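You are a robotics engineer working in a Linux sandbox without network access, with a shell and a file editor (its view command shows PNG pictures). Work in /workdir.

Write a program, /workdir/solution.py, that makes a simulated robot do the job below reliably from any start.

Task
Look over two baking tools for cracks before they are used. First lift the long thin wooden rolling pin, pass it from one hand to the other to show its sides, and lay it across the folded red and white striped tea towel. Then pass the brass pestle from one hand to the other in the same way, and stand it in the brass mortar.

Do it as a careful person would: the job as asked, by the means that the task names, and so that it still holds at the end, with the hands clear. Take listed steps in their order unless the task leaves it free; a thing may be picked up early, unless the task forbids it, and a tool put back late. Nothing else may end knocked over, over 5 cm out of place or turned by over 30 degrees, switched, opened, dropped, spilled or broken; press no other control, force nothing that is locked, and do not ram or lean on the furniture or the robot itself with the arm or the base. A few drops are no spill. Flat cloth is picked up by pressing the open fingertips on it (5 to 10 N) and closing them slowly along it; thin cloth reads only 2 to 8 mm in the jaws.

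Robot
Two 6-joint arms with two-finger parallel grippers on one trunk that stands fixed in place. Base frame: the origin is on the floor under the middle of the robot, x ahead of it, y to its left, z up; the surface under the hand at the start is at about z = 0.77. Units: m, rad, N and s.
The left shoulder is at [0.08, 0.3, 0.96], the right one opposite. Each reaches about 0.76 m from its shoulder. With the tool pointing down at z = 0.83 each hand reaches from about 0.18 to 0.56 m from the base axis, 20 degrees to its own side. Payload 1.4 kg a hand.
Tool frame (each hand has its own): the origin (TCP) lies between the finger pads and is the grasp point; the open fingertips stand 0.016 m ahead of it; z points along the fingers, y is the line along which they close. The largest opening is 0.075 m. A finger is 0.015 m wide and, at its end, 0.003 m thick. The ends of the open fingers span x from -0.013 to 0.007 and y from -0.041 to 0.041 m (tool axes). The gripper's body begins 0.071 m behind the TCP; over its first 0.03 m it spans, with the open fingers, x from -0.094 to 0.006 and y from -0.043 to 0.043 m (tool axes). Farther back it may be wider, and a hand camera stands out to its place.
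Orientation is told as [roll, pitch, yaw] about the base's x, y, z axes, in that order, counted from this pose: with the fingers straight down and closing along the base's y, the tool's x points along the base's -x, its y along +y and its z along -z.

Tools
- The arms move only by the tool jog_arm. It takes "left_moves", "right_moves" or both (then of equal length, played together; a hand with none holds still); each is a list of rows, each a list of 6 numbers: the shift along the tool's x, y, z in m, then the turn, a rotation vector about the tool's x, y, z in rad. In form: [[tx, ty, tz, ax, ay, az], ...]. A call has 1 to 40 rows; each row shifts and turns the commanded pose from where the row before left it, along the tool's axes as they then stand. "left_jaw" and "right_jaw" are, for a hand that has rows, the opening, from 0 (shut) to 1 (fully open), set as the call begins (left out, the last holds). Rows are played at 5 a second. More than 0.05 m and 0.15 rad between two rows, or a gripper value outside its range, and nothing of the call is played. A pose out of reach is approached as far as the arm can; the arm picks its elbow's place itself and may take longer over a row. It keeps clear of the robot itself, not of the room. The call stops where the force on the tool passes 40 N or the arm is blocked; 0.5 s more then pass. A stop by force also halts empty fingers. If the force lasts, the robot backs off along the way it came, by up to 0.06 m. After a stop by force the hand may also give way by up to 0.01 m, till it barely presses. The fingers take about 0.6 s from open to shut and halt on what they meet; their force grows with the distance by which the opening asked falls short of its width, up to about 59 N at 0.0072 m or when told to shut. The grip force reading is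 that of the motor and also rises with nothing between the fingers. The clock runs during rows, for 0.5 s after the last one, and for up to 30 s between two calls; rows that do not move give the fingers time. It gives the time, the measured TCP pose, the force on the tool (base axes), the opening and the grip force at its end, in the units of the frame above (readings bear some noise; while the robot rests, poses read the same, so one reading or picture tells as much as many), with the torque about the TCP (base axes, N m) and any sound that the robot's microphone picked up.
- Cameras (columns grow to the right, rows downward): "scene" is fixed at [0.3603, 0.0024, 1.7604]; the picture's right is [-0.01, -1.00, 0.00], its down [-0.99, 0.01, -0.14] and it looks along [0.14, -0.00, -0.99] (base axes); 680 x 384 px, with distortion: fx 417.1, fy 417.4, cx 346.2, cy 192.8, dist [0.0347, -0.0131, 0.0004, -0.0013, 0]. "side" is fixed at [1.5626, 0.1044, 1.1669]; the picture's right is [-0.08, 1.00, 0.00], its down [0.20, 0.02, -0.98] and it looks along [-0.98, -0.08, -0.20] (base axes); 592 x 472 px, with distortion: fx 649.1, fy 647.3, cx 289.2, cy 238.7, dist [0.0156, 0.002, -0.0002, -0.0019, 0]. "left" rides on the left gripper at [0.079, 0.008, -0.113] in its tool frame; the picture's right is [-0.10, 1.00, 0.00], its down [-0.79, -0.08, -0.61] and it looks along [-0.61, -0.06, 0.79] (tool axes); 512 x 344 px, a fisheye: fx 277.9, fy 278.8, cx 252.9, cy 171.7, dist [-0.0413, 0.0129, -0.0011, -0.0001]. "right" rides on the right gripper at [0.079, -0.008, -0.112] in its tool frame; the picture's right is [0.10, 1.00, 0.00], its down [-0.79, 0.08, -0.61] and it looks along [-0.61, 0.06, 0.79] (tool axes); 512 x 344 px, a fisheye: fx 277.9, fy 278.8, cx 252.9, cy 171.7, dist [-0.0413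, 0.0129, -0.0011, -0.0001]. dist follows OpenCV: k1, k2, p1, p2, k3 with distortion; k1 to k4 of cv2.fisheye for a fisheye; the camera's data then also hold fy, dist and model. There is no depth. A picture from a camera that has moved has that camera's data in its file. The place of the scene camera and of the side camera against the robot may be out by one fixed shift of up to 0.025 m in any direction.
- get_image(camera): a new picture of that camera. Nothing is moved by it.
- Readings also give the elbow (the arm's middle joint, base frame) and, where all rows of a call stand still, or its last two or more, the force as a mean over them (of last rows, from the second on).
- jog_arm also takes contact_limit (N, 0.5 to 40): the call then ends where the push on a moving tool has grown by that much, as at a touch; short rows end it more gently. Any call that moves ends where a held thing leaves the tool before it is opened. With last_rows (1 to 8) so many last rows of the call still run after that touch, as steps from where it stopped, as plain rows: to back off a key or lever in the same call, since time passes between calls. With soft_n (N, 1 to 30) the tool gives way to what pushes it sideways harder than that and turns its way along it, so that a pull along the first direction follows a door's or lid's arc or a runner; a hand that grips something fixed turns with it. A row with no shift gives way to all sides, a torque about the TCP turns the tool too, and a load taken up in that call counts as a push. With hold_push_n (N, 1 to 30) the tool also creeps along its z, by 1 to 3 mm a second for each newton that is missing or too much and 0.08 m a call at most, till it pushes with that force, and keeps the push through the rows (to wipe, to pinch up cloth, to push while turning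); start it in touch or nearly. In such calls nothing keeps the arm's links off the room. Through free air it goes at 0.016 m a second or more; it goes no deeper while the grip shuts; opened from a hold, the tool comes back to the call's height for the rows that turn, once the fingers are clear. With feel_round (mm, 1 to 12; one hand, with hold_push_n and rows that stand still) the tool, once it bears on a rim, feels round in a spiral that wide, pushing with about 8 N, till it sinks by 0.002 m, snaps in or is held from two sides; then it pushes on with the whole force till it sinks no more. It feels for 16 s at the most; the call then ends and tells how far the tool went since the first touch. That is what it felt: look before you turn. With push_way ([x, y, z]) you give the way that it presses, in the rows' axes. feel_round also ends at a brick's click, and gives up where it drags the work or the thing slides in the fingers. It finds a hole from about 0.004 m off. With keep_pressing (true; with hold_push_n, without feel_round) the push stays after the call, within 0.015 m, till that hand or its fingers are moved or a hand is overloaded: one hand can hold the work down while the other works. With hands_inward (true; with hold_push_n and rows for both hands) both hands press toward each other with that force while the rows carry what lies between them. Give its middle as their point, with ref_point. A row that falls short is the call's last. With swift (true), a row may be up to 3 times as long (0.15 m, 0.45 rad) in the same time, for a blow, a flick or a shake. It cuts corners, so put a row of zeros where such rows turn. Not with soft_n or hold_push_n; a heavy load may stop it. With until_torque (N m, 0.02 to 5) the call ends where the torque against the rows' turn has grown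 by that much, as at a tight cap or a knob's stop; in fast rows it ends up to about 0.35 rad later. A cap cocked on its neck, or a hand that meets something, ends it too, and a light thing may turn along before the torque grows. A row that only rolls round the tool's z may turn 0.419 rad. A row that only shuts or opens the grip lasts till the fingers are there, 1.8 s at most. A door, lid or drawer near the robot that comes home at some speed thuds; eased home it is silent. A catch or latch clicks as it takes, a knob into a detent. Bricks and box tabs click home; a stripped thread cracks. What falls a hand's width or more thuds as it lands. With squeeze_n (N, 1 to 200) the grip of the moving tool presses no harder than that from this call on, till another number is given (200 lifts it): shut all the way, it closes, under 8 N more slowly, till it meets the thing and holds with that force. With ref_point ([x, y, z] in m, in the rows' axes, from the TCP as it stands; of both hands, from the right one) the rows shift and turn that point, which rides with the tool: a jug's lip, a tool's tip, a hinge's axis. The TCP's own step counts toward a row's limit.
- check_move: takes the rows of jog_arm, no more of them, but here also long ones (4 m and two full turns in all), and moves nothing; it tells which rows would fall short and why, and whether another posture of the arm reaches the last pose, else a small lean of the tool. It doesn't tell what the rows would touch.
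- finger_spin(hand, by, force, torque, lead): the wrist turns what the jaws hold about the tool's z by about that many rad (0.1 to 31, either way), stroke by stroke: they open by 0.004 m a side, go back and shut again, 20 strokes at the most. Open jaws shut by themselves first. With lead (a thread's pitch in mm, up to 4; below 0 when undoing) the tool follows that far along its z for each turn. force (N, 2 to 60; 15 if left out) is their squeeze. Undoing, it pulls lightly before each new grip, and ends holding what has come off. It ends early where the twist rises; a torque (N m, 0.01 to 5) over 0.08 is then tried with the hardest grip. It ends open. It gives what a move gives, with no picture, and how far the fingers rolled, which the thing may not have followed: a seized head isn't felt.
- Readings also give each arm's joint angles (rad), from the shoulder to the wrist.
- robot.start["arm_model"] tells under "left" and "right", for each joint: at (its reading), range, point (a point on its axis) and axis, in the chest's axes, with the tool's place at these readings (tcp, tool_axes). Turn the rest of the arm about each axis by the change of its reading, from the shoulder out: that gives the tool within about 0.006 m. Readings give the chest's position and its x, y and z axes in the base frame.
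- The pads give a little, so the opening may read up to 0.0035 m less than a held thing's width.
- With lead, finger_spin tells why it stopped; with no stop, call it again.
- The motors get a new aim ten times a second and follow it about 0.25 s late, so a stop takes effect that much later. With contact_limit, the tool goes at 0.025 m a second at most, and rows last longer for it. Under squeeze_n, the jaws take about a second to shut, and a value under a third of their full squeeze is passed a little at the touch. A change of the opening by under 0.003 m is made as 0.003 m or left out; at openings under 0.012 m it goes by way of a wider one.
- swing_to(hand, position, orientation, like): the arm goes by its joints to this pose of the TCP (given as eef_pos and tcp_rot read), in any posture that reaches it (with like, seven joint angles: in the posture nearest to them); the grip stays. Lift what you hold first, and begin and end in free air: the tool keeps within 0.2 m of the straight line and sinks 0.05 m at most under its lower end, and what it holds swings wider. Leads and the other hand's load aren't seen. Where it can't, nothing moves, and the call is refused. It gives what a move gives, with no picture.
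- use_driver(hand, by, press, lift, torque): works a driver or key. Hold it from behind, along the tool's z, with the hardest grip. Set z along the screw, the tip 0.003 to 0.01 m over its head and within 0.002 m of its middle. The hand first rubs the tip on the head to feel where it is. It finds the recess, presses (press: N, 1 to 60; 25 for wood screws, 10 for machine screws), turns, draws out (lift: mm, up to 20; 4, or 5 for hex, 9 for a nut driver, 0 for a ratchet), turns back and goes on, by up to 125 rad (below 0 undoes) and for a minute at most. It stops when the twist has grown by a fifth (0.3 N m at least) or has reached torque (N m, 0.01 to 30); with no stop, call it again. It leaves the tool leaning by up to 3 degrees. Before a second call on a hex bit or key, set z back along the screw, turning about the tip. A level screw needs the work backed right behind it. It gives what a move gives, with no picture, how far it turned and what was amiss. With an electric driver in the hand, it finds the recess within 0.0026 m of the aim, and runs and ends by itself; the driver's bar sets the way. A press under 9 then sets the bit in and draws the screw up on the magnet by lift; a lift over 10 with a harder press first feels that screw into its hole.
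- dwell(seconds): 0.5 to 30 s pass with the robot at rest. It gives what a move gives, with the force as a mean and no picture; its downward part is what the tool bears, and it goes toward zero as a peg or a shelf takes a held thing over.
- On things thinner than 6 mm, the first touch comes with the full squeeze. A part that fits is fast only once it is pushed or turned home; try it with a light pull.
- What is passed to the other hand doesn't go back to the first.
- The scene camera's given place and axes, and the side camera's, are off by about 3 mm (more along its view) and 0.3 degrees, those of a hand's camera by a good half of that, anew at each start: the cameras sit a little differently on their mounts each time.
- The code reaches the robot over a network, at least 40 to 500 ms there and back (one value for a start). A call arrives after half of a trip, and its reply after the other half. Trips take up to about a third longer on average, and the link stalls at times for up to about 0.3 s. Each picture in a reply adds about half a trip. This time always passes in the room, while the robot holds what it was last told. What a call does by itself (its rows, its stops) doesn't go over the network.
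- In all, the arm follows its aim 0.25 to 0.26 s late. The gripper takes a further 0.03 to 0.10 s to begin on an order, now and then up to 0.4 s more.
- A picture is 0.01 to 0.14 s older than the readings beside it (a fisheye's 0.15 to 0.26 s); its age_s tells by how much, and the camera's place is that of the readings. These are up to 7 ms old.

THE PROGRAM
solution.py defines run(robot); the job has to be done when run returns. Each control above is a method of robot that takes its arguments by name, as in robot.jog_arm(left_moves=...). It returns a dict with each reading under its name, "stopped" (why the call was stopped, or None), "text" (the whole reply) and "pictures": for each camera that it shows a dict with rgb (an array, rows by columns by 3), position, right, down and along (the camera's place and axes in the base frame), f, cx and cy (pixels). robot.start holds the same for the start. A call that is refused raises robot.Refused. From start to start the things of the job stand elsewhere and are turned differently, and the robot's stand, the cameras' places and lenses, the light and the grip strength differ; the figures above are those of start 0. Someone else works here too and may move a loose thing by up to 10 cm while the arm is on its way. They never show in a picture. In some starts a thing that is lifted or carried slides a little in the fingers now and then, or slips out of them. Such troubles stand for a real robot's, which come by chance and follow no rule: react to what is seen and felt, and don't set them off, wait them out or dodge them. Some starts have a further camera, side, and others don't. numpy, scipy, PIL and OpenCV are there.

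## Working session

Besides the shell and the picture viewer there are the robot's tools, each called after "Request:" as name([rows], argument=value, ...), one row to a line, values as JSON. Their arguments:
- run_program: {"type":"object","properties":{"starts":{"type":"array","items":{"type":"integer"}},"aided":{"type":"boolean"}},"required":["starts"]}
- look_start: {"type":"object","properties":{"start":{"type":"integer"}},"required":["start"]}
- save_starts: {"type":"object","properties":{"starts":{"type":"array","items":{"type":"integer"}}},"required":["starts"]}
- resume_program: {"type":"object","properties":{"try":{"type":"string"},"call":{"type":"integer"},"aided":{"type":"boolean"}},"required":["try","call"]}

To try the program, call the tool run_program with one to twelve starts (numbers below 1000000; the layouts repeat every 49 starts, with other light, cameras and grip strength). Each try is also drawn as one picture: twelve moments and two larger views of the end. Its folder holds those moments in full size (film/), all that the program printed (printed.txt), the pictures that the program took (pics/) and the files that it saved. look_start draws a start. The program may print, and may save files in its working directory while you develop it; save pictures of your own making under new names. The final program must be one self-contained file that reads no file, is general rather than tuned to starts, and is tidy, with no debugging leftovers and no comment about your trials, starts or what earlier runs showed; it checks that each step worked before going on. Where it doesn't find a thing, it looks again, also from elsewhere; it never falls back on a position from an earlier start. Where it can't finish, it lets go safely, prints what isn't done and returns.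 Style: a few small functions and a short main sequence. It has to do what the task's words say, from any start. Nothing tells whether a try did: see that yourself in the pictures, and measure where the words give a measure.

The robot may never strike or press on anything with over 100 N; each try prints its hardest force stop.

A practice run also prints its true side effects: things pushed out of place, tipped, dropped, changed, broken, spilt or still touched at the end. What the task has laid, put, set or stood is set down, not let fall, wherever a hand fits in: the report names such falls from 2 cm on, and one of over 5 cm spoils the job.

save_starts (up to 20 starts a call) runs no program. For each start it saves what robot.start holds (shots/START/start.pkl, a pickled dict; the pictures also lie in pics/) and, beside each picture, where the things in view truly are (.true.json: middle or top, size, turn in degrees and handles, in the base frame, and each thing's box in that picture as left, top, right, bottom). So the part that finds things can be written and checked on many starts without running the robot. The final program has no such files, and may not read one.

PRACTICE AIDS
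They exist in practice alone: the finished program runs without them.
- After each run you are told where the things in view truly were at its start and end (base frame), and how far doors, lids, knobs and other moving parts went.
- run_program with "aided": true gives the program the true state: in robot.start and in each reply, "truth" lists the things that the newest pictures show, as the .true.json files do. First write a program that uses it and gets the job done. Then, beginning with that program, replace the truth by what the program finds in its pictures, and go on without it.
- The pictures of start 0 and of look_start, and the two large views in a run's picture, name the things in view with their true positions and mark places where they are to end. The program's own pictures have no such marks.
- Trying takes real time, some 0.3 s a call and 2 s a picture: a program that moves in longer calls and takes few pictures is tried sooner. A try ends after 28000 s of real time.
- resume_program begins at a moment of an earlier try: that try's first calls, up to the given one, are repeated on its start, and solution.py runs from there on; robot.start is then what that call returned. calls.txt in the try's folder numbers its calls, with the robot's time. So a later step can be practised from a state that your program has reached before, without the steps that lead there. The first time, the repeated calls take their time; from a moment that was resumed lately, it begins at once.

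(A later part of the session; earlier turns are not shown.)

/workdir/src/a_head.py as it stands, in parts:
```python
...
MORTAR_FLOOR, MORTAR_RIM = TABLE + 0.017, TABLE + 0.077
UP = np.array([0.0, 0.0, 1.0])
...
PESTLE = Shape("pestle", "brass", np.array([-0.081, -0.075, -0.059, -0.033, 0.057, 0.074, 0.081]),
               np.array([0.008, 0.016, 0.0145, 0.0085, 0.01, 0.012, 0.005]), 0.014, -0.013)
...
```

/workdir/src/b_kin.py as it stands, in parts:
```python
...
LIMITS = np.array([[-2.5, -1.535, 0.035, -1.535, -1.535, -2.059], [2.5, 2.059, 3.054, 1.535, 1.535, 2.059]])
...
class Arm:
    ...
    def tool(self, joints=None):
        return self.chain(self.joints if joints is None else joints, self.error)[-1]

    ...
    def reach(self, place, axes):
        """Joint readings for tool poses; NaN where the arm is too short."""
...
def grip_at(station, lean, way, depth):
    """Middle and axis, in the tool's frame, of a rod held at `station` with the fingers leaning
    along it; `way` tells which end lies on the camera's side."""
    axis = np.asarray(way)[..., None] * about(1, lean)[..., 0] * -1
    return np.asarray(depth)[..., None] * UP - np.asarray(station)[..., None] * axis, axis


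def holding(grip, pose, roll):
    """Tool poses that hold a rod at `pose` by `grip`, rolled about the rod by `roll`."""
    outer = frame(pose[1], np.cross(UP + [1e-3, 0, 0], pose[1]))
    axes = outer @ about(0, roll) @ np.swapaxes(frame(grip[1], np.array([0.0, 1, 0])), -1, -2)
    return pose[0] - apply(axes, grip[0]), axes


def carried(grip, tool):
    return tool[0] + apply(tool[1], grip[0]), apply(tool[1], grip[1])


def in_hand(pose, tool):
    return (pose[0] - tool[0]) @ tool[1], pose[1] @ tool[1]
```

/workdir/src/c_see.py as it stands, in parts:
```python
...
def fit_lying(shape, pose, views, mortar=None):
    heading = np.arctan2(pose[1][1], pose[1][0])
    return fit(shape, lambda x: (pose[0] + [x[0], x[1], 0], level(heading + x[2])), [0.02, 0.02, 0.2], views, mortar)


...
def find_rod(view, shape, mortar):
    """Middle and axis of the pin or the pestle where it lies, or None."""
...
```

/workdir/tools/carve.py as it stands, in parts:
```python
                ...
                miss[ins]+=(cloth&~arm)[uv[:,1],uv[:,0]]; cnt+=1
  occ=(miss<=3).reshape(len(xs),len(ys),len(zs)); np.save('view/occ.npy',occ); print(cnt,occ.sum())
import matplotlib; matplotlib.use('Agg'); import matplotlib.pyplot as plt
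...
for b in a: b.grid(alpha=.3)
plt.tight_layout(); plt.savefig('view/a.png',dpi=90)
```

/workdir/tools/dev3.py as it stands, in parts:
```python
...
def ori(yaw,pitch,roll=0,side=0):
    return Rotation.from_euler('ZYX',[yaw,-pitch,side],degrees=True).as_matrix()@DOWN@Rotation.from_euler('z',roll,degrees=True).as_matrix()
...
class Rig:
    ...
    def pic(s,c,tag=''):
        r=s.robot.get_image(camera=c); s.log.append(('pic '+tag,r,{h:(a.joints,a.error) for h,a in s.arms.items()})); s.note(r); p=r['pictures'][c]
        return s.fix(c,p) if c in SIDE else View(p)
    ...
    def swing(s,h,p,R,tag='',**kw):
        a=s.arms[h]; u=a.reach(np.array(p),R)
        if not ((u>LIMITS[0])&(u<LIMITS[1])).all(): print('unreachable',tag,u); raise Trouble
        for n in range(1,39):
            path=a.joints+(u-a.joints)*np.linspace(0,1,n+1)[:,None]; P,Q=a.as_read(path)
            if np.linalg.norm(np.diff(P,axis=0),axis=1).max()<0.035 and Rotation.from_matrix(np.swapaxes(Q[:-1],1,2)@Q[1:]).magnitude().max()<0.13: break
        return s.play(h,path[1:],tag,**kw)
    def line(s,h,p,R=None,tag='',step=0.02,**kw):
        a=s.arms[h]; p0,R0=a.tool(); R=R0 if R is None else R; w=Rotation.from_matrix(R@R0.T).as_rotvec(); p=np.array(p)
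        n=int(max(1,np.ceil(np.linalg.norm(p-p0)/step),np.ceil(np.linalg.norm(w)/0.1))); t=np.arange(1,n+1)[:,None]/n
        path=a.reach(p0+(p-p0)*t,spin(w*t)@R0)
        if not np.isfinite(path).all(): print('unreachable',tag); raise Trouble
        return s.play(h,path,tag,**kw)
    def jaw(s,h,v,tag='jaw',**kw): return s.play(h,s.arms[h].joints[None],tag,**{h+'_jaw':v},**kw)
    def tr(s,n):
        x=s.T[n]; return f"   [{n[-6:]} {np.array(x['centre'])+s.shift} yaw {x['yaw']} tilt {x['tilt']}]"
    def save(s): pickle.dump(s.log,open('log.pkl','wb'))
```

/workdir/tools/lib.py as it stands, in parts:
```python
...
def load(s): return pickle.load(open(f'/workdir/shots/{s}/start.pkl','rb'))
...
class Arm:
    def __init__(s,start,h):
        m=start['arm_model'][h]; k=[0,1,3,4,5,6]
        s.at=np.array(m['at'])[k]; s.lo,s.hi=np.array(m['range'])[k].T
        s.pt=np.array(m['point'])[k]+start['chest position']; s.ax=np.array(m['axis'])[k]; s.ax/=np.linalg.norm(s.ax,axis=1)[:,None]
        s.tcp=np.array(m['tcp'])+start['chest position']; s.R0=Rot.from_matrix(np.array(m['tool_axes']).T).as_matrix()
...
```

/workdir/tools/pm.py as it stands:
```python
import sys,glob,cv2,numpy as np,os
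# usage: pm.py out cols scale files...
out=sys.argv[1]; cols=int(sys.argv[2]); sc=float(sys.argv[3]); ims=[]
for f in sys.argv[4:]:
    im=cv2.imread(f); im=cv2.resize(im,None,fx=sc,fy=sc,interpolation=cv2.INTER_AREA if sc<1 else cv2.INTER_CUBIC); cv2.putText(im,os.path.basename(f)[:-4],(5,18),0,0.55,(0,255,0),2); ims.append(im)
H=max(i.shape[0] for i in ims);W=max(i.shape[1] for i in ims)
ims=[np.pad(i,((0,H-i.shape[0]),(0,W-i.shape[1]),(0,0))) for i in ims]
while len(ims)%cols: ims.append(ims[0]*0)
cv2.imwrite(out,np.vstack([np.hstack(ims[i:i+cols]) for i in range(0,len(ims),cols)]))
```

```bash
cd /workdir; cat runs/006_start17/printed.txt | cut -c1-260; ls runs/006_start17/pics; python tools/pm.py view/m.png 3 1.2 runs/006_start17/pics/*_left.png runs/006_start17/pics/*_side.png
```

```text
  fix left [-12.9  12.8   1.1] [-1.74 -1.97 -0.46]
  fix right [-12.9  13.1   2.4] [0.14 2.81 1.07]
look t=3.1 l p=[0.45  0.151 0.952] e=[-0.3  0.5  1.7] er=[-0.1  0.  -0.3] F=[-5.79, 2.49, -2.02] T=[-0.05, 0.02, -0.02] gap=0.075 g=0.0  
  fix left [ 0.3 -0.3 -1.3] [ 0.25  0.11 -0.07]
(array([0.539, 0.152, 0.784]), array([ 0.991, -0.131,  0.   ]))    [pestle [0.538 0.152 0.784] yaw 90.0 tilt 91]
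hover t=7.6 l p=[0.492 0.157 0.851] e=[ 1.5 -1.8  5.1] er=[-0.2 -0.4 -0.3] F=[0.8, -0.94, 2.27] T=[0.01, 0.08, -0.04] gap=0.0599 g=0.1  
  fix left [-1.4 -0.7 -0.4] [ 0.08  0.08 -0.37]
(array([0.541, 0.152, 0.784]), array([ 0.992, -0.128,  0.   ])) 0.86525583 0.9991482112436116
goal [0.526 0.154 0.786]
near t=10.4 l p=[0.521 0.155 0.797] e=[-4.9  1.9 -4.9] er=[0.5 0.6 0.2] F=[-5.8, 1.7, 1.0] T=[-0.01, 0.02, 0.0] gap=0.0599 g=0.0  
step t=12.2 l p=[0.521 0.156 0.793] e=[-0.4  0.2  0.9] er=[ 0.1  0.2 -0. ] F=[-3.95, 0.94, 1.46] T=[0.0, 0.07, -0.01] gap=0.0599 g=0.0  
step t=13.9 l p=[0.522 0.155 0.789] e=[ 1.1 -0.4 -0.2] er=[-0.  -0.1  0. ] F=[-4.44, 1.3, 1.4] T=[0.03, 0.05, 0.03] gap=0.0599 g=0.0  
step t=15.6 l p=[0.522 0.155 0.789] e=[ 0.3 -0.1  3.3] er=[-0.  -0.1 -0. ] F=[-2.77, 0.83, 2.55] T=[0.0, 0.02, -0.01] gap=0.0599 g=0.1  
step t=17.3 l p=[0.523 0.155 0.789] e=[ 0.4 -0.2  4.2] er=[-0.  -0.1  0. ] F=[-4.03, 1.28, 4.8] T=[-0.09, 0.03, -0.07] gap=0.0599 g=0.0  
step t=19.0 l p=[0.523 0.155 0.788] e=[-0.3  0.1  3. ] er=[ 0.   0.1 -0. ] F=[-4.63, 1.64, 6.47] T=[-0.15, 0.05, -0.05] gap=0.0599 g=0.1  
step t=20.7 l p=[0.522 0.155 0.788] e=[-0.  -0.2  4. ] er=[-0.  0. -0.] F=[-5.69, 2.1, 8.67] T=[-0.21, 0.08, -0.11] gap=0.0599 g=0.0  
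step t=22.4 l p=[0.523 0.156 0.788] e=[0.4 0.7 4.1] er=[-0. -0. -0.] F=[-8.63, 3.14, 10.55] T=[-0.28, 0.06, -0.15] gap=0.0599 g=0.1  
step t=24.1 l p=[0.522 0.155 0.787] e=[-0.4 -0.2  3. ] er=[-0.1  0.1 -0.1] F=[-7.99, 2.85, 12.83] T=[-0.36, 0.12, -0.16] gap=0.0599 g=0.1  
  fix left [-0.3  0.9  0.2] [ 0.01  0.03 -0.03]
stepup t=26.5 l p=[0.523 0.156 0.788] e=[ 0.3 -0.1 -3. ] er=[-0.  -0.1 -0. ] F=[-7.73, 2.55, 10.45] T=[-0.41, -0.01, -0.18] gap=0.0599 g=0.1  
stepup t=28.3 l p=[0.523 0.156 0.788] e=[ 0.  0. -4.] er=[-0. -0.  0.] F=[-6.6, 2.43, 9.35] T=[-0.33, -0.03, -0.12] gap=0.0599 g=0.0  
stepup t=30.0 l p=[0.522 0.155 0.788] e=[-0.5 -0.9 -4.1] er=[ 0.   0.1 -0.1] F=[-4.31, 1.86, 7.41] T=[-0.25, -0.02, -0.15] gap=0.0599 g=0.2  
stepup t=31.7 l p=[0.522 0.156 0.788] e=[ 0.3  1.  -4. ] er=[0.  0.  0.1] F=[-3.77, 1.42, 5.59] T=[-0.23, -0.08, -0.11] gap=0.0599 g=0.0  
up t=33.2 l p=[0.522 0.156 0.795] e=[ -4.4   2.3 -21.4] er=[0.4 1.3 0.1] F=[-0.2, -0.1, -3.9] T=[0.01, -0.06, -0.07] gap=0.0599 g=0.1  
near t=34.5 l p=[0.528 0.153 0.811] e=[ 1.4 -0.6  5. ] er=[-0.2 -0.6  0.1] F=[1.1, -0.5, -2.0] T=[-0.03, 0.04, 0.01] gap=0.0599 g=0.3  
touch t=37.1 l p=[0.53  0.153 0.799] e=[ 3.5 -0.2 27.7] er=[-0.4 -1.1  0.2] F=[-2.1, 0.4, 0.1] T=[-0.03, -0.02, 0.02] gap=0.0599 g=0.0 stopped in row 8 (left hand): the force on the tool changed by as much as was asked; the commanded pose now lies on the row's
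jaw t=39.2 l p=[0.528 0.153 0.799] e=[-1.6 -0.5  0.1] er=[ 0.2  0.5 -0.1] F=[-0.01, -0.03, -0.43] T=[-0.01, -0.08, -0.05] gap=0.0176 g=58.3  
   [pestle [0.538 0.152 0.784] yaw 90.0 tilt 91]
lift t=41.7 l p=[0.507 0.158 0.86 ] e=[-11.    4.8 -19.2] er=[ 1.   3.  -0.1] F=[0.09, 1.04, -5.87] T=[-0.04, -0.05, -0.07] gap=0.0176 g=58.0  
  fix left [-0.3  1.2 -1.6] [0.16 0.11 0.28]
   [pestle [0.516 0.158 0.844] yaw 107.0 tilt 94]
jaw t=44.8 l p=[0.507 0.158 0.859] e=[0. 0. 0.] er=[0. 0. 0.] F=[0.01, 0.9, -4.98] T=[-0.02, -0.06, -0.04] gap=0.0176 g=57.7  
   [pestle [0.516 0.158 0.844] yaw 107.0 tilt 94]
sq30 t=47.4 l p=[0.507 0.159 0.859] e=[-0.   0.3  0.2] er=[0.1 0.  0.2] F=[-1.44, 1.46, -4.77] T=[-0.01, -0.08, -0.03] gap=0.0179 g=30.2  
   [pestle [0.516 0.158 0.844] yaw 107.0 tilt 94]
sq20 t=49.3 l p=[0.507 0.158 0.859] e=[-0.3 -0.9  0. ] er=[ 0.   0.  -0.1] F=[0.84, 0.34, -4.85] T=[-0.02, -0.04, -0.03] gap=0.0182 g=17.9  
   [pestle [0.516 0.158 0.845] yaw 107.0 tilt 94]
sq12 t=51.2 l p=[0.507 0.158 0.859] e=[0. 0. 0.] er=[0. 0. 0.] F=[-1.16, 0.99, -4.8] T=[-0.05, -0.06, -0.02] gap=0.0182 g=12.2  
   [pestle [0.516 0.158 0.845] yaw 107.0 tilt 94]
sq8 t=53.1 l p=[0.506 0.158 0.859] e=[-0.4  0.2 -0.2] er=[0.  0.1 0. ] F=[-0.58, 0.68, -5.03] T=[-0.05, -0.08, -0.03] gap=0.0182 g=11.6  
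   [pestle [0.516 0.157 0.845] yaw 107.0 tilt 94]
sq5 t=54.5 l p=[0.513 0.155 0.87 ] e=[ 7.  -2.6 10.7] er=[-0.7 -1.8 -0. ] F=[-0.24, 0.74, -4.06] T=[-0.01, 0.07, -0.06] gap=0.0171 g=0.1 stopped in row 4 (left hand): the held thing left the tool; the commanded pose is now the measured one ['stopped in row 4 (
   [pestle [0.555 0.153 0.785] yaw 86.0 tilt 91]
  fix left [ 0.6 -0.6  1.2] [-0.06 -0.35  0.04]
000_left.json
000_left.png
000_right.json
000_right.png
000_scene.json
000_scene.png
000_side.json
000_side.png
002_left.json
002_left.png
005_left.json
005_left.png
018_left.json
018_left.png
030_left.json
030_left.png
033_side.json
033_side.png
041_left.json
041_left.png
042_side.json
042_side.png
```

View /workdir/view/m.png

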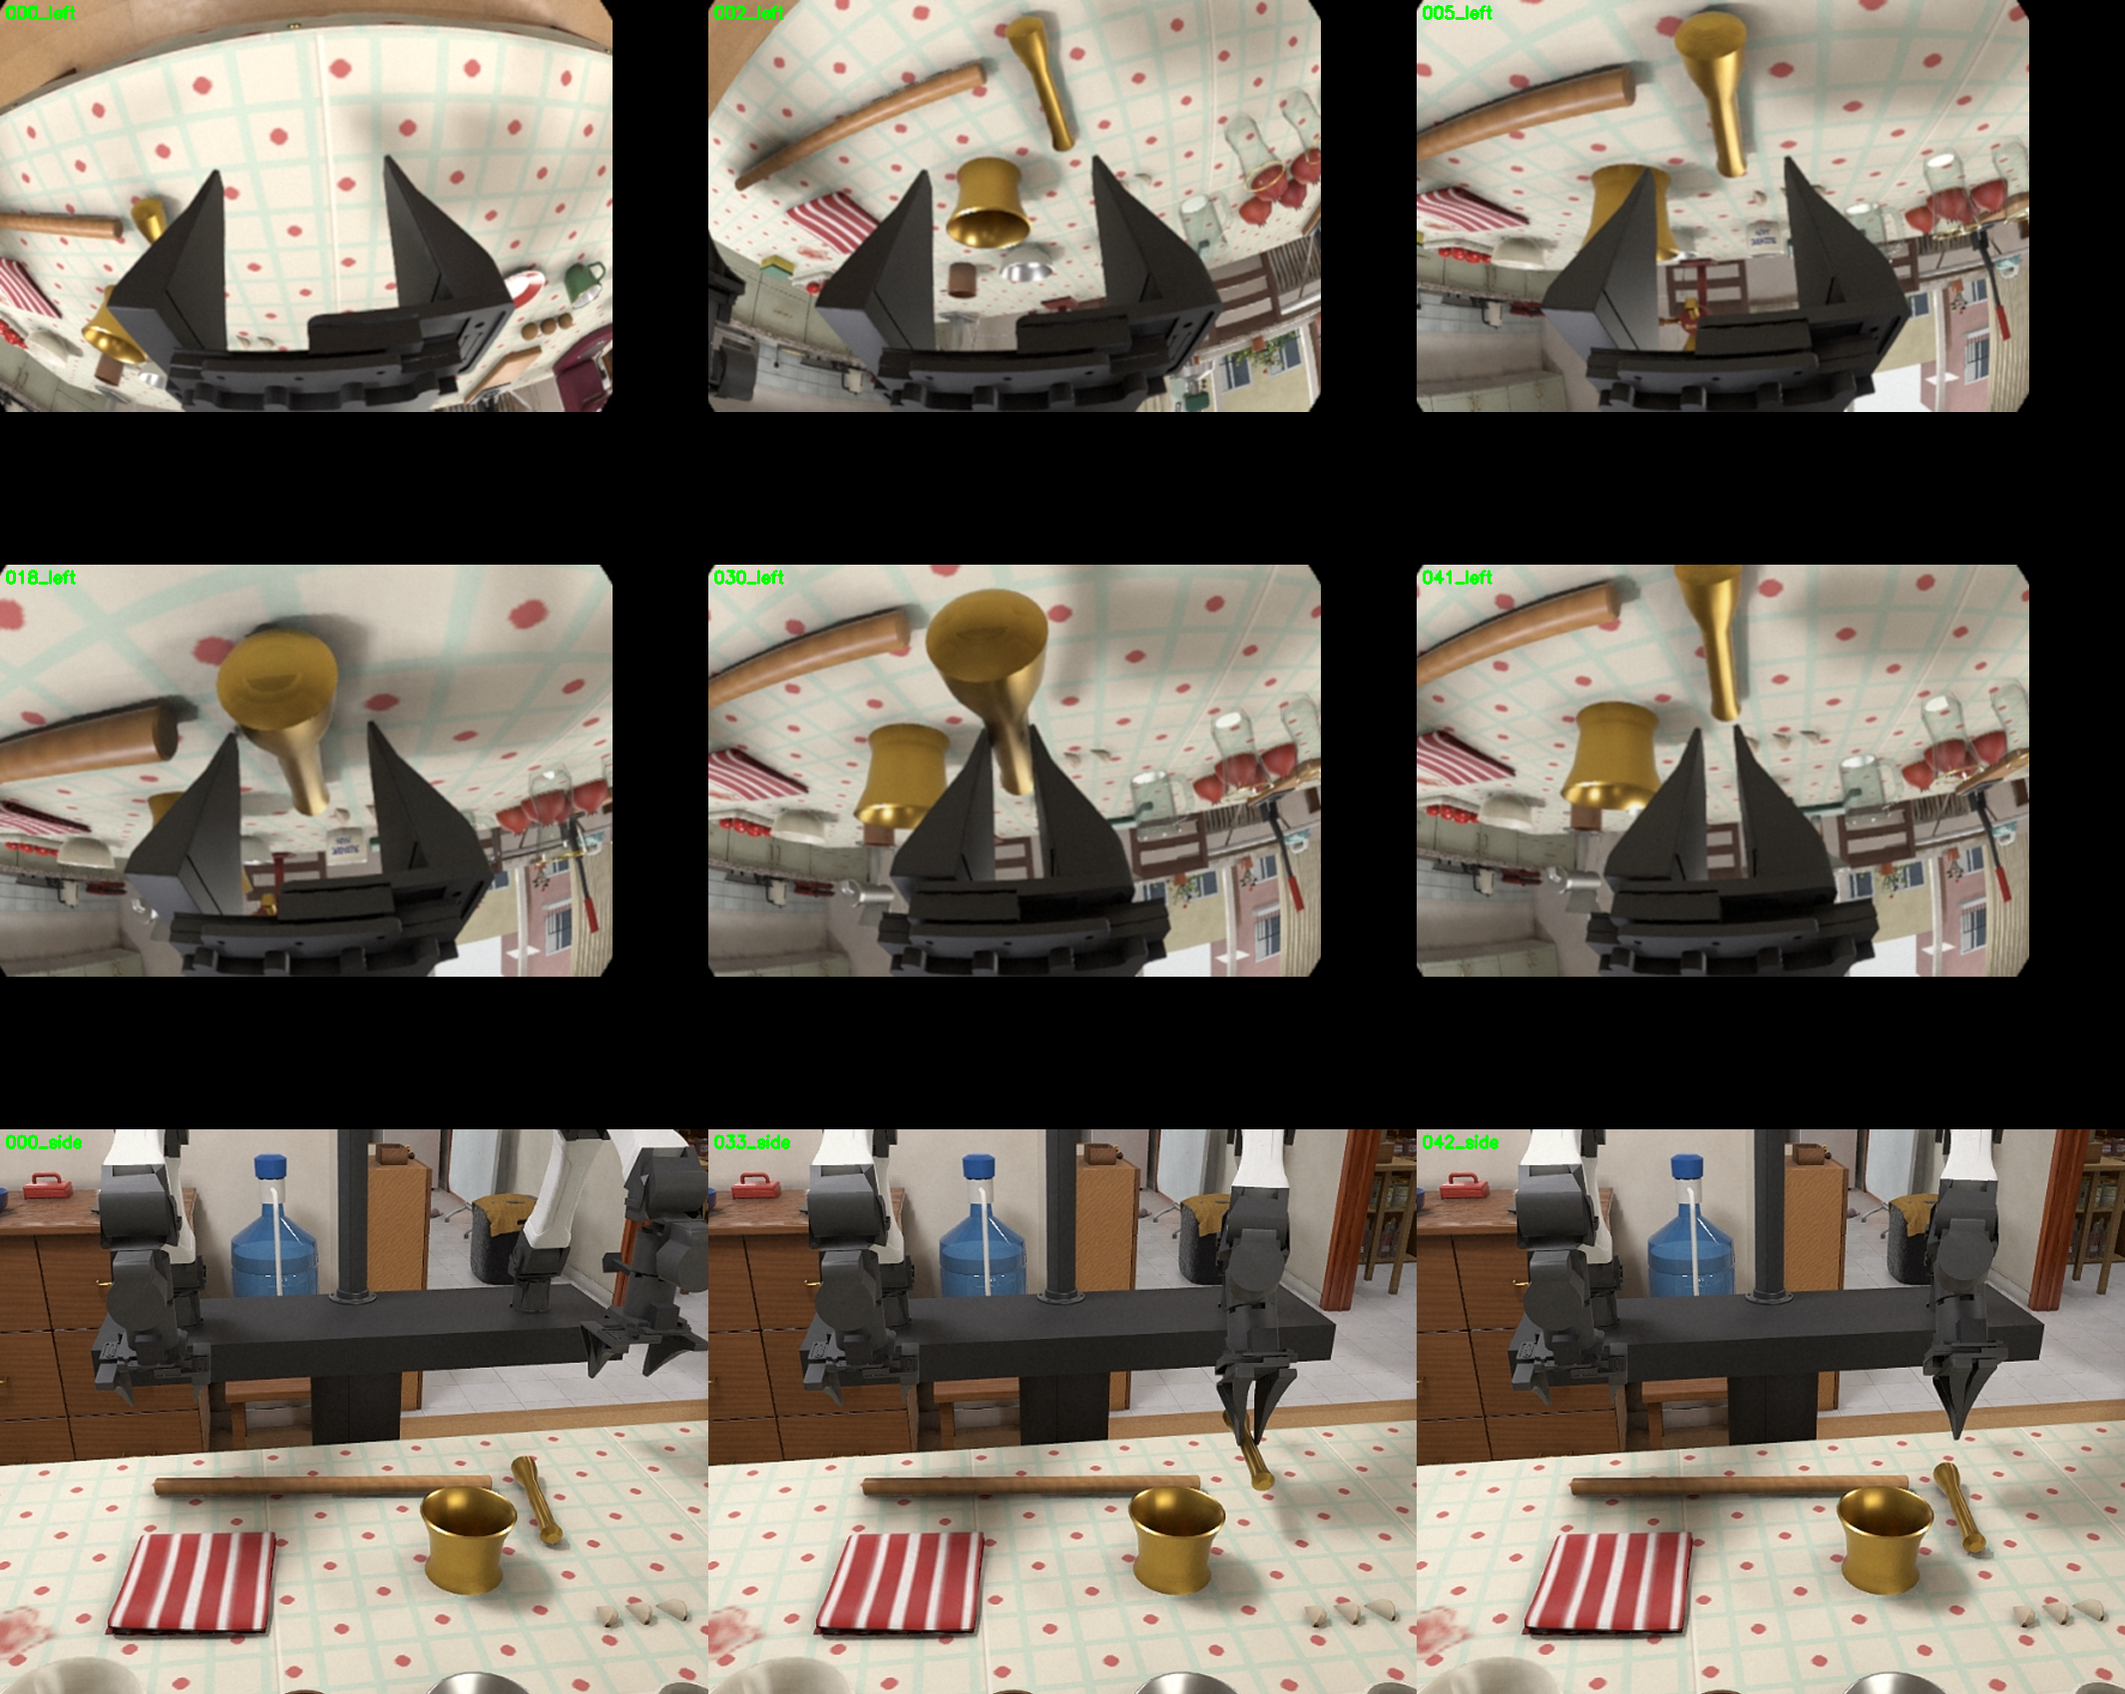

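```bash
cd /workdir; cat > solution.py <<'E'
import sys; sys.path.insert(0,'/workdir/tools')
from dev3 import *
def best(a,grip,pose,ways=(1,-1)):
    c=[]
    for way in ways:
        for roll in (0,np.pi):
            g=grip_at(grip[0],grip[1],way,grip[2]); p,R=holding(g,pose,roll); u=a.reach(p,R)
            if R[2,2]<-0.3 and ((u>LIMITS[0])&(u<LIMITS[1])).all(): c.append((abs(u[5]),g,p,R))
    return min(c,key=lambda x:x[0])[1:]
def settle(d,h,p,R,tag,n=3,tol=0.002,**kw):
    for k in range(n):
        d.line(h,p,R,tag,still=1,**kw)
        if np.linalg.norm(d.arms[h].tool()[0]-p)<tol: break
def run(robot):
    d=Rig(robot); L=d.arms['left']; N='brass pestle'
    try:
        d.line('left',L.tool()[0]+[0,0,0.08],None,'up'); d.swing('left',[0.42,0.12,0.95],ori(-20,10),'look',still=2); v=d.pic('left')
        d.swing('right',[0.3,-0.2,0.95],ori(40,30),'look',still=2); d.pic('right')
        pose=find_rod(d.scene,PESTLE,d.mortar); print(pose,d.tr(N))
        G=(0.042,np.radians(0),0.003)
        g,p,R=best(L,G,pose,(1,))
        d.swing('left',p-0.09*R[:,2],R,'hover',still=2,left_jaw=0.6); v=d.pic('left')
        pose,m,vis=fit_lying(PESTLE,pose,[v],d.mortar); print(pose,m,vis)
        g,p,R=best(L,G,pose,(1,)); print('goal',p)
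        settle(d,'left',p+[0,0,0.03],R,'near',1)
        settle(d,'left',p,R,'down')
        d.jaw('left',0,still=3); print(d.tr(N)); g=in_hand(pose,L.tool()); print(g)
        d.line('left',L.tool()[0]+[-0.02,-0.015,0.05],None,'lift',still=1); print(d.tr(N))
        d.line('left',L.tool()[0]+[0,0,0.14],None,'lift',still=3); d.pic('left'); print(d.tr(N),carried(g,L.tool()))
        d.jaw('left',0,still=20); d.pic('side'); print(d.tr(N))
        m=np.r_[d.mortar[:2],MORTAR_FLOOR+0.081]
        az=np.arctan2(m[1]-0.3,m[0]-0.06); R=ori(np.degrees(az),90)
        P,Q=holding(g,(m,UP),np.radians(np.arange(0,360,2))); k=np.argmax(Q[:,:,2]@R[:,2]); p,R=P[k],Q[k]
        d.swing('left',p+[0,0,0.11],R,'over',still=2); d.pic('left'); print(d.tr(N),carried(g,L.tool()))
        settle(d,'left',p+[0,0,0.085],R,'over'); d.pic('side'); d.pic('right'); d.pic('scene');print(d.tr(N),carried(g,L.tool()))
        settle(d,'left',p+[0,0,0.015],R,'in',1); print(d.tr(N))
        for k in range(4):
            d.line('left',L.tool()[0]+[0,0,-0.007],None,'step',still=2); print(d.tr(N))
        d.pic('side')
        d.jaw('left',0.7,still=3); print(d.tr(N))
        d.line('left',L.tool()[0]-0.07*R[:,2]+[0,0,0.02],None,'back',still=3); d.pic('side'); d.pic('scene'); d.pic('left'); print(d.tr(N))
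    finally: d.save()
E
```

```text
(no output)
```

Request:
run_program(starts=[13], aided=true)

```text
start 13: the program ran to its end; ended at 45 s after 35 calls; force stops 0; side effects: none; picture: runs/007_start13/film.png
truly, at the start (base frame, m): thin rolling pin middle [0.483, -0.142, 0.781], turned 123.0 degrees; folded tea towel middle [0.697, 0.017, 0.778], turned -96.0 degrees; brass pestle middle [0.432, 0.135, 0.784], turned 135.0 degrees; brass mortar middle [0.536, 0.21, 0.808], turned 135.0 degrees; tea glass middle [0.382, 0.382, 0.813], turned 135.0 degrees; garlic clove middle [0.521, 0.324, 0.777], turned -105.0 degrees; tea glass middle [0.304, 0.431, 0.813], turned 135.0 degrees; garlic clove middle [0.546, 0.3, 0.777], turned -125.0 degrees; garlic clove middle [0.571, 0.276, 0.777], turned -145.0 degrees; juice jug middle [0.53, 0.461, 0.815], turned -165.0 degrees; pomegranate half middle [0.438, 0.566, 0.792], turned 135.0 degrees; tea saucer middle [0.219, 0.516, 0.778], turned 169.0 degrees; ground coffee pot middle [0.693, 0.382, 0.795], turned -45.0 degrees; pomegranate half middle [0.368, 0.615, 0.792], turned 135.0 degrees; pomegranate half middle [0.509, 0.622, 0.792], turned 135.0 degrees; pomegranate half middle [0.435, 0.668, 0.792], turned 135.0 degrees
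truly, at the end (base frame, m): thin rolling pin middle [0.483, -0.142, 0.781], turned 123.0 degrees; folded tea towel middle [0.697, 0.017, 0.778], turned -96.0 degrees; brass pestle middle [0.432, 0.135, 0.784], turned 135.0 degrees; brass mortar middle [0.54, 0.209, 0.808], turned 139.0 degrees; side stand middle [-1.073, 3.449, 0.36], turned 45.0 degrees; tea glass middle [0.382, 0.382, 0.813], turned 135.0 degrees; garlic clove middle [0.521, 0.324, 0.777], turned -105.0 degrees; garlic clove middle [0.546, 0.3, 0.777], turned -125.0 degrees; garlic clove middle [0.571, 0.276, 0.777], turned -145.0 degrees; tea glass middle [0.304, 0.431, 0.813], turned 135.0 degrees; juice jug middle [0.53, 0.461, 0.815], turned -165.0 degrees; ground coffee pot middle [0.693, 0.382, 0.795], turned -45.0 degrees; pomegranate half middle [0.438, 0.566, 0.792], turned 135.0 degrees; tea saucer middle [0.219, 0.516, 0.778], turned 169.0 degrees; small steel bowl middle [0.792, 0.255, 0.79], turned 135.0 degrees; pomegranate half middle [0.368, 0.615, 0.792], turned 135.0 degrees
0.123 0.973] e=[ 0.2 -0.1  0.2] er=[-0.  -0.1 -0. ] F=[-2.97, 1.37, -1.97] T=[-0.05, -0.03, -0.07] gap=0.0 g=44.2  ['stops so far: 1']
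   [pestle [0.425 0.115 0.784] yaw 135.0 tilt 91]
over t=31.8 l p=[0.494 0.197 1.009] e=[ 1.3 -1.8  0.2] er=[0.2 0.2 0. ] F=[3.07, -1.1, 0.11] T=[-0.01, 0.06, 0.0] gap=0.0 g=43.9  ['stops so far: 1']
  no fix left
   [pestle [0.425 0.115 0.784] yaw 135.0 tilt 91] (array([0.53 , 0.188, 0.978]), array([ 0.003, -0.004,  1.   ]))
over t=33.2 l p=[0.492 0.2   0.99 ] e=[-0.6  1.1  5.7] er=[ 0.  -0.8  0.2] F=[0.2, -0.4, 2.4] T=[0.02, 0.07, 0.02] gap=0.0 g=44.1  ['stops so far: 1']
over t=34.2 l p=[0.492 0.2   0.983] e=[-0.8  0.5 -0.5] er=[ 0.1 -0.  -0.2] F=[-1.9, -1.0, 2.4] T=[0.0, 0.03, 0.04] gap=0.0 g=43.8  ['stops so far: 1']
  fix right [-1.   0.2  0.2] [-0.03 -0.05  0.04]
   [pestle [0.425 0.115 0.784] yaw 135.0 tilt 91] (array([0.528, 0.19 , 0.952]), array([-0.   , -0.002,  1.   ]))
in t=36.5 l p=[0.494 0.199 0.913] e=[ 0.9  0.2 -0.8] er=[ 0.1  0.3 -0.2] F=[1.0, -0.7, 2.4] T=[0.01, 0.05, 0.05] gap=0.0 g=43.6  ['stops so far: 1']
   [pestle [0.425 0.115 0.784] yaw 135.0 tilt 91]
step t=37.7 l p=[0.493 0.199 0.906] e=[-0.2 -0.3 -0.4] er=[ 0.   0.2 -0.1] F=[0.14, -0.42, 2.62] T=[0.04, 0.07, 0.01] gap=0.0 g=44.2  ['stops so far: 1']
   [pestle [0.425 0.115 0.784] yaw 135.0 tilt 91]
step t=38.9 l p=[0.493 0.199 0.898] e=[-0.2  0.4 -0.5] er=[0.  0.1 0.1] F=[0.32, -0.41, 2.76] T=[0.02, 0.06, -0.01] gap=0.0 g=43.7  ['stops so far: 1']
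   [pestle [0.425 0.115 0.784] yaw 135.0 tilt 91]
step t=40.0 l p=[0.492 0.2   0.892] e=[-0.7  0.1  1. ] er=[ 0.1  0.5 -0. ] F=[-1.96, -0.1, 2.74] T=[0.01, 0.04, 0.01] gap=0.0 g=43.8  ['stops so far: 1']
   [pestle [0.425 0.115 0.784] yaw 135.0 tilt 91]
step t=40.8 l p=[0.492 0.2   0.892] e=[0. 0. 7.] er=[ 0. -0. -0.] F=[-1.8, 0.4, 2.3] T=[0.03, 0.03, 0.02] gap=0.0 g=43.7  ['left hand out of reach, approached as far as the arm can: row 1 (row 1: joint 4 at its end (1 is at the shoulder); short by 0.009 m and 0.017 rad)', 'stops so far: 1']
   [pestle [0.425 0.115 0.784] yaw 135.0 tilt 91]
jaw t=42.8 l p=[0.492 0.199 0.892] e=[-0.2 -0.8 -0. ] er=[ 0.1 -0.  -0.1] F=[-1.51, 0.32, 1.7] T=[-0.01, 0.03, 0.0] gap=0.0521 g=0.1  ['stops so far: 1']
   [pestle [0.425 0.115 0.784] yaw 135.0 tilt 91]
back t=44.8 l p=[0.426 0.215 0.913] e=[ 1.6 -0.6 -2.3] er=[0.  0.7 0.2] F=[2.0, -1.13, -2.19] T=[0.01, 0.05, 0.04] gap=0.0521 g=0.2  ['stops so far: 1']
  no fix left
   [pestle [0.425 0.115 0.784] yaw 135.0 tilt 91]
```

```bash
cd /workdir; cat runs/007_start13/printed.txt | cut -c1-330 | head -32
```

```text
  fix left [ -5.3 -20.1   5.8] [ 1.05  0.32 -1.63]
  fix right [ -7.5 -20.3   6.9] [ 2.32  1.74 -0.4 ]
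up t=2.2 l p=[0.391 0.28  0.965] e=[-1.3 -0.6 -6.1] er=[ 0.   0.9 -0.1] F=[-0.1, 0.8, -2.5] T=[0.01, -0.03, -0.02] gap=0.075 g=0.1  
look t=4.2 l p=[0.419 0.122 0.959] e=[-1.1  1.5  8.5] er=[-0.1 -0.9 -0.1] F=[-6.65, 2.35, -2.56] T=[0.03, -0.04, -0.03] gap=0.075 g=0.1  
  fix left [ 3.3  2.7 -0.4] [ 0.56 -0.08  0.19]
look t=6.9 r p=[ 0.3   -0.203  0.95 ] e=[ 0.4 -2.5  0.3] er=[-0.3  0.4 -0.7] F=[2.39, 0.83, 1.88] T=[0.01, 0.05, -0.05] gap=0.075 g=0.0  
  fix right [-4.2 -4.5 -3.3] [-0.51  0.1   0.1 ]
(array([0.428, 0.115, 0.784]), array([0.789, 0.614, 0.   ]))    [pestle [0.425 0.115 0.784] yaw 135.0 tilt 91]
hover t=11.4 l p=[0.462 0.139 0.877] e=[ 1.7 -2.   0.1] er=[ 0.1 -0.3 -0.4] F=[-2.56, 0.41, 0.0] T=[0.06, 0.0, -0.02] gap=0.0451 g=0.1  
  fix left [-2.2 -2.3 -0.1] [ 0.03  0.04 -0.17]
(array([0.431, 0.116, 0.784]), array([0.788, 0.615, 0.   ])) 0.9416811 0.9279907084785134
goal [0.464 0.141 0.787]
near t=13.7 l p=[0.466 0.139 0.826] e=[ 2.2 -2.4  9.5] er=[-0.5 -0.5  0.3] F=[2.1, -0.4, 2.9] T=[0.11, -0.02, -0.04] gap=0.0451 g=0.3  
down t=14.8 l p=[0.462 0.137 0.818] e=[-2.  -4.1 31.2] er=[-0.9 -0.1 -0.1] F=[-4.6, -1.0, 16.0] T=[0.81, -0.48, 0.11] gap=0.0451 g=0.9  
down t=16.0 l p=[0.463 0.137 0.816] e=[-1.  -4.2 29.3] er=[-0.5 -0.   0. ] F=[-9.9, -1.7, 26.9] T=[1.4, -0.87, 0.21] gap=0.0454 g=3.5  
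down t=17.4 l p=[0.45  0.138 0.822] e=[-13.5  -3.2  35. ] er=[-0.1  3.2  0.2] F=[-0.5, -0.2, 2.0] T=[0.06, -0.08, 0.09] gap=0.0448 g=0.1 stopped in row 3 (left hand): the arm was blocked (hand on something outside); the commanded pose is now the measured one ['stops so far: 1', 'stopped in row 3 (left hand): the arm was blocked 
jaw t=19.0 l p=[0.455 0.135 0.822] e=[ 4.7 -3.5 -0.3] er=[-0.9 -1.1 -0.1] F=[-5.09, -0.16, 3.72] T=[0.09, -0.19, 0.12] gap=0.0 g=43.5  ['stops so far: 1']
   [pestle [0.425 0.115 0.784] yaw 135.0 tilt 91]
(array([ 0.029, -0.   ,  0.039]), array([-0.999, -0.001, -0.041]))
lift t=20.4 l p=[0.443 0.122 0.857] e=[  7.7   2.4 -15.1] er=[ 0.4 -1.  -0. ] F=[4.4, -0.7, -1.1] T=[-0.05, -0.06, -0.05] gap=0.0 g=43.9  ['stops so far: 1']
   [pestle [0.425 0.115 0.784] yaw 135.0 tilt 91]
lift t=22.4 l p=[0.439 0.122 0.973] e=[ -3.6  -0.1 -23.4] er=[ 0.  -0.1 -0. ] F=[-3.8, 2.4, -2.2] T=[-0.06, -0.03, -0.04] gap=0.0 g=43.3  ['left hand out of reach, approached as far as the arm can: row 7 (row 7: joint 4 at its end (1 is at the shoulder); short by 0.008 m and 0.0 rad)', 'stops so far: 1']
  fix left [ 1.2  1.3 -0.4] [-0.06 -0.09  0.26]
   [pestle [0.425 0.115 0.784] yaw 135.0 tilt 91] (array([0.417, 0.104, 0.935]), array([0.786, 0.618, 0.021]))
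jaw t=27.6 l p=[0.44  0.123 0.973] e=[ 0.2 -0.1  0.2] er=[-0.  -0.1 -0. ] F=[-2.97, 1.37, -1.97] T=[-0.05, -0.03, -0.07] gap=0.0 g=44.2  ['stops so far: 1']
   [pestle [0.425 0.115 0.784] yaw 135.0 tilt 91]
over t=31.8 l p=[0.494 0.197 1.009] e=[ 1.3 -1.8  0.2] er=[0.2 0.2 0. ] F=[3.07, -1.1, 0.11] T=[-0.01, 0.06, 0.0] gap=0.0 g=43.9  ['stops so far: 1']
  no fix left
   [pestle [0.425 0.115 0.784] yaw 135.0 tilt 91] (array([0.53 , 0.188, 0.978]), array([ 0.003, -0.004,  1.   ]))
over t=33.2 l p=[0.492 0.2   0.99 ] e=[-0.6  1.1  5.7] er=[ 0.  -0.8  0.2] F=[0.2, -0.4, 2.4] T=[0.02, 0.07, 0.02] gap=0.0 g=44.1  ['stops so far: 1']
over t=34.2 l p=[0.492 0.2   0.983] e=[-0.8  0.5 -0.5] er=[ 0.1 -0.  -0.2] F=[-1.9, -1.0, 2.4] T=[0.0, 0.03, 0.04] gap=0.0 g=43.8  ['stops so far: 1']
  fix right [-1.   0.2  0.2] [-0.03 -0.05  0.04]
```

View /workdir/runs/007_start13/film.png

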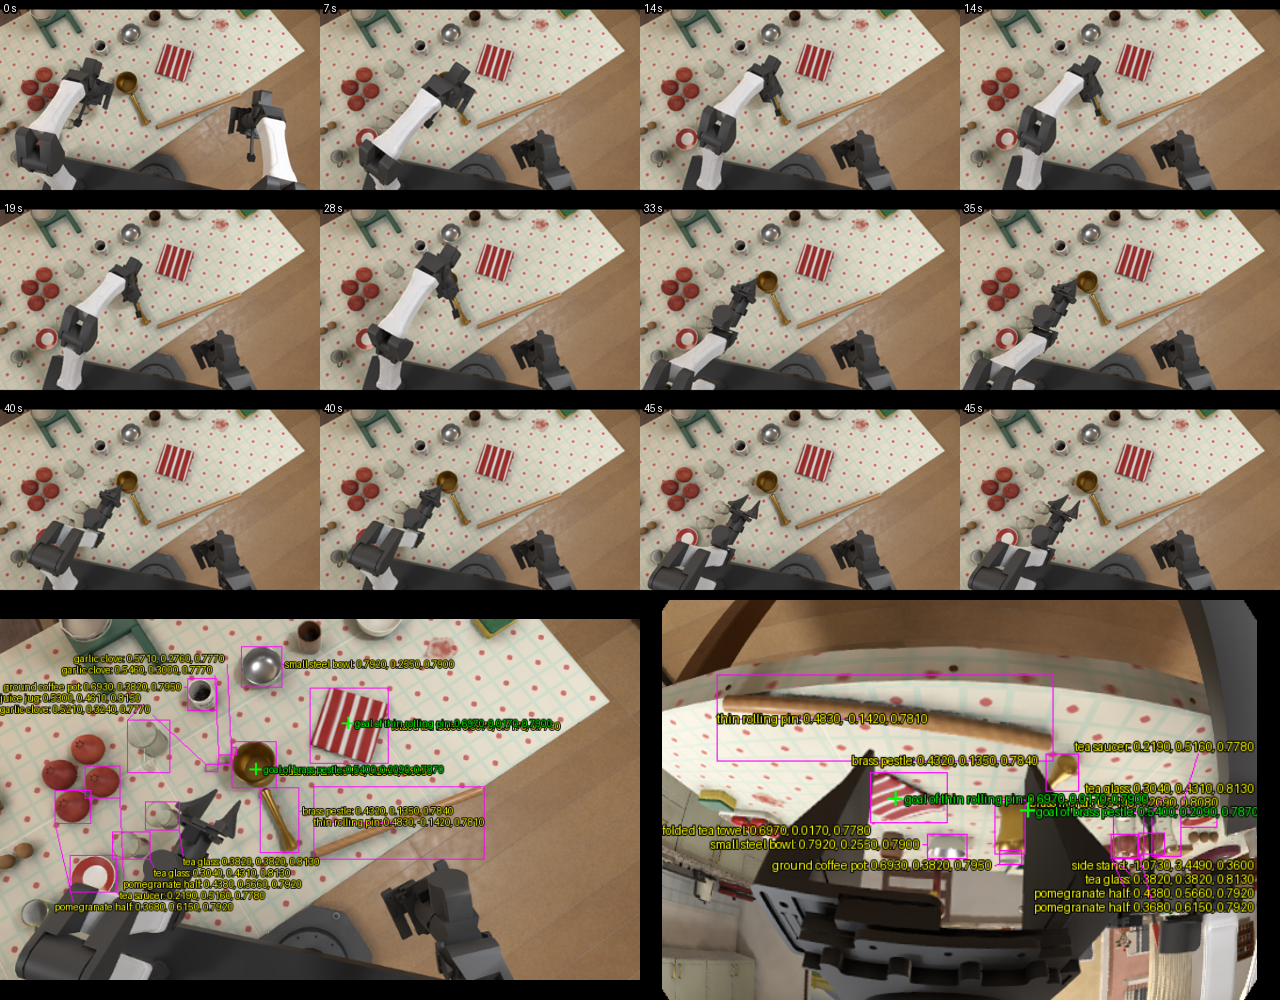

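```bash
cd /workdir; export OMP_NUM_THREADS=1; python - <<'E'
import pickle,numpy as np,cv2
np.set_printoptions(precision=3,suppress=True,linewidth=200)
L=pickle.load(open('runs/007_start13/log.pkl','rb'))
for tag,r,a in L:
    if 'out of reach' in r['text']: print(tag,r['left_joint angles'])
print(L[0][1]['arm_model']['left']['range'])
occ=np.load('view/occ.npy'); res=.003
xs=np.arange(-0.15,0.12,res); ys=np.arange(-0.11,0.11,res); zs=np.arange(-0.22,0.04,res)
def im(a,xa,ya):
    g=(255-np.clip(a*25,0,200)).astype(np.uint8).T; g=cv2.cvtColor(cv2.resize(g,None,fx=6,fy=6,interpolation=0),cv2.COLOR_GRAY2BGR)
    for v in np.arange(-0.2,0.15,0.02):
        u=int((v-xa[0])/res*6+3); cv2.line(g,(u,0),(u,999),(200,150,0),1); cv2.putText(g,f'{v*100:.0f}',(u+2,12),0,.4,(0,0,255))
        u=int((v-ya[0])/res*6+3); cv2.line(g,(0,u),(999,u),(200,150,0),1); cv2.putText(g,f'{v*100:.0f}',(0,u),0,.4,(0,0,255))
    return np.pad(g,((0,540-g.shape[0]),(0,550-g.shape[1]),(0,0)))
A=[im(occ.sum(1),xs,zs),im(occ.sum(0),ys,zs)]+[im(occ[:,:,np.argmin(abs(zs-z))]*6,xs,ys) for z in (-0.02,-0.045,-0.065,-0.09)]
cv2.imwrite('view/a.png',np.vstack([np.hstack(A[:3]),np.hstack(A[3:])]))
E
python tools/pm.py view/m.png 3 1.1 runs/007_start13/pics/*_side.png runs/005_start35/pics/0[0-3]*_side.png
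```

```text
lift [0.286, 0.717, 0.0, 0.902, 1.529, 1.532, 0.979]
step [0.136, 0.504, 0.0, 2.644, -1.525, 1.447, 0.01]
[[-2.58309, 3.01942], [-1.53589, 2.05949], [0.0, 0.0], [0.03491, 3.05433], [-1.53589, 1.53589], [0.03491, 3.10669], [-2.05949, 2.05949]]
```

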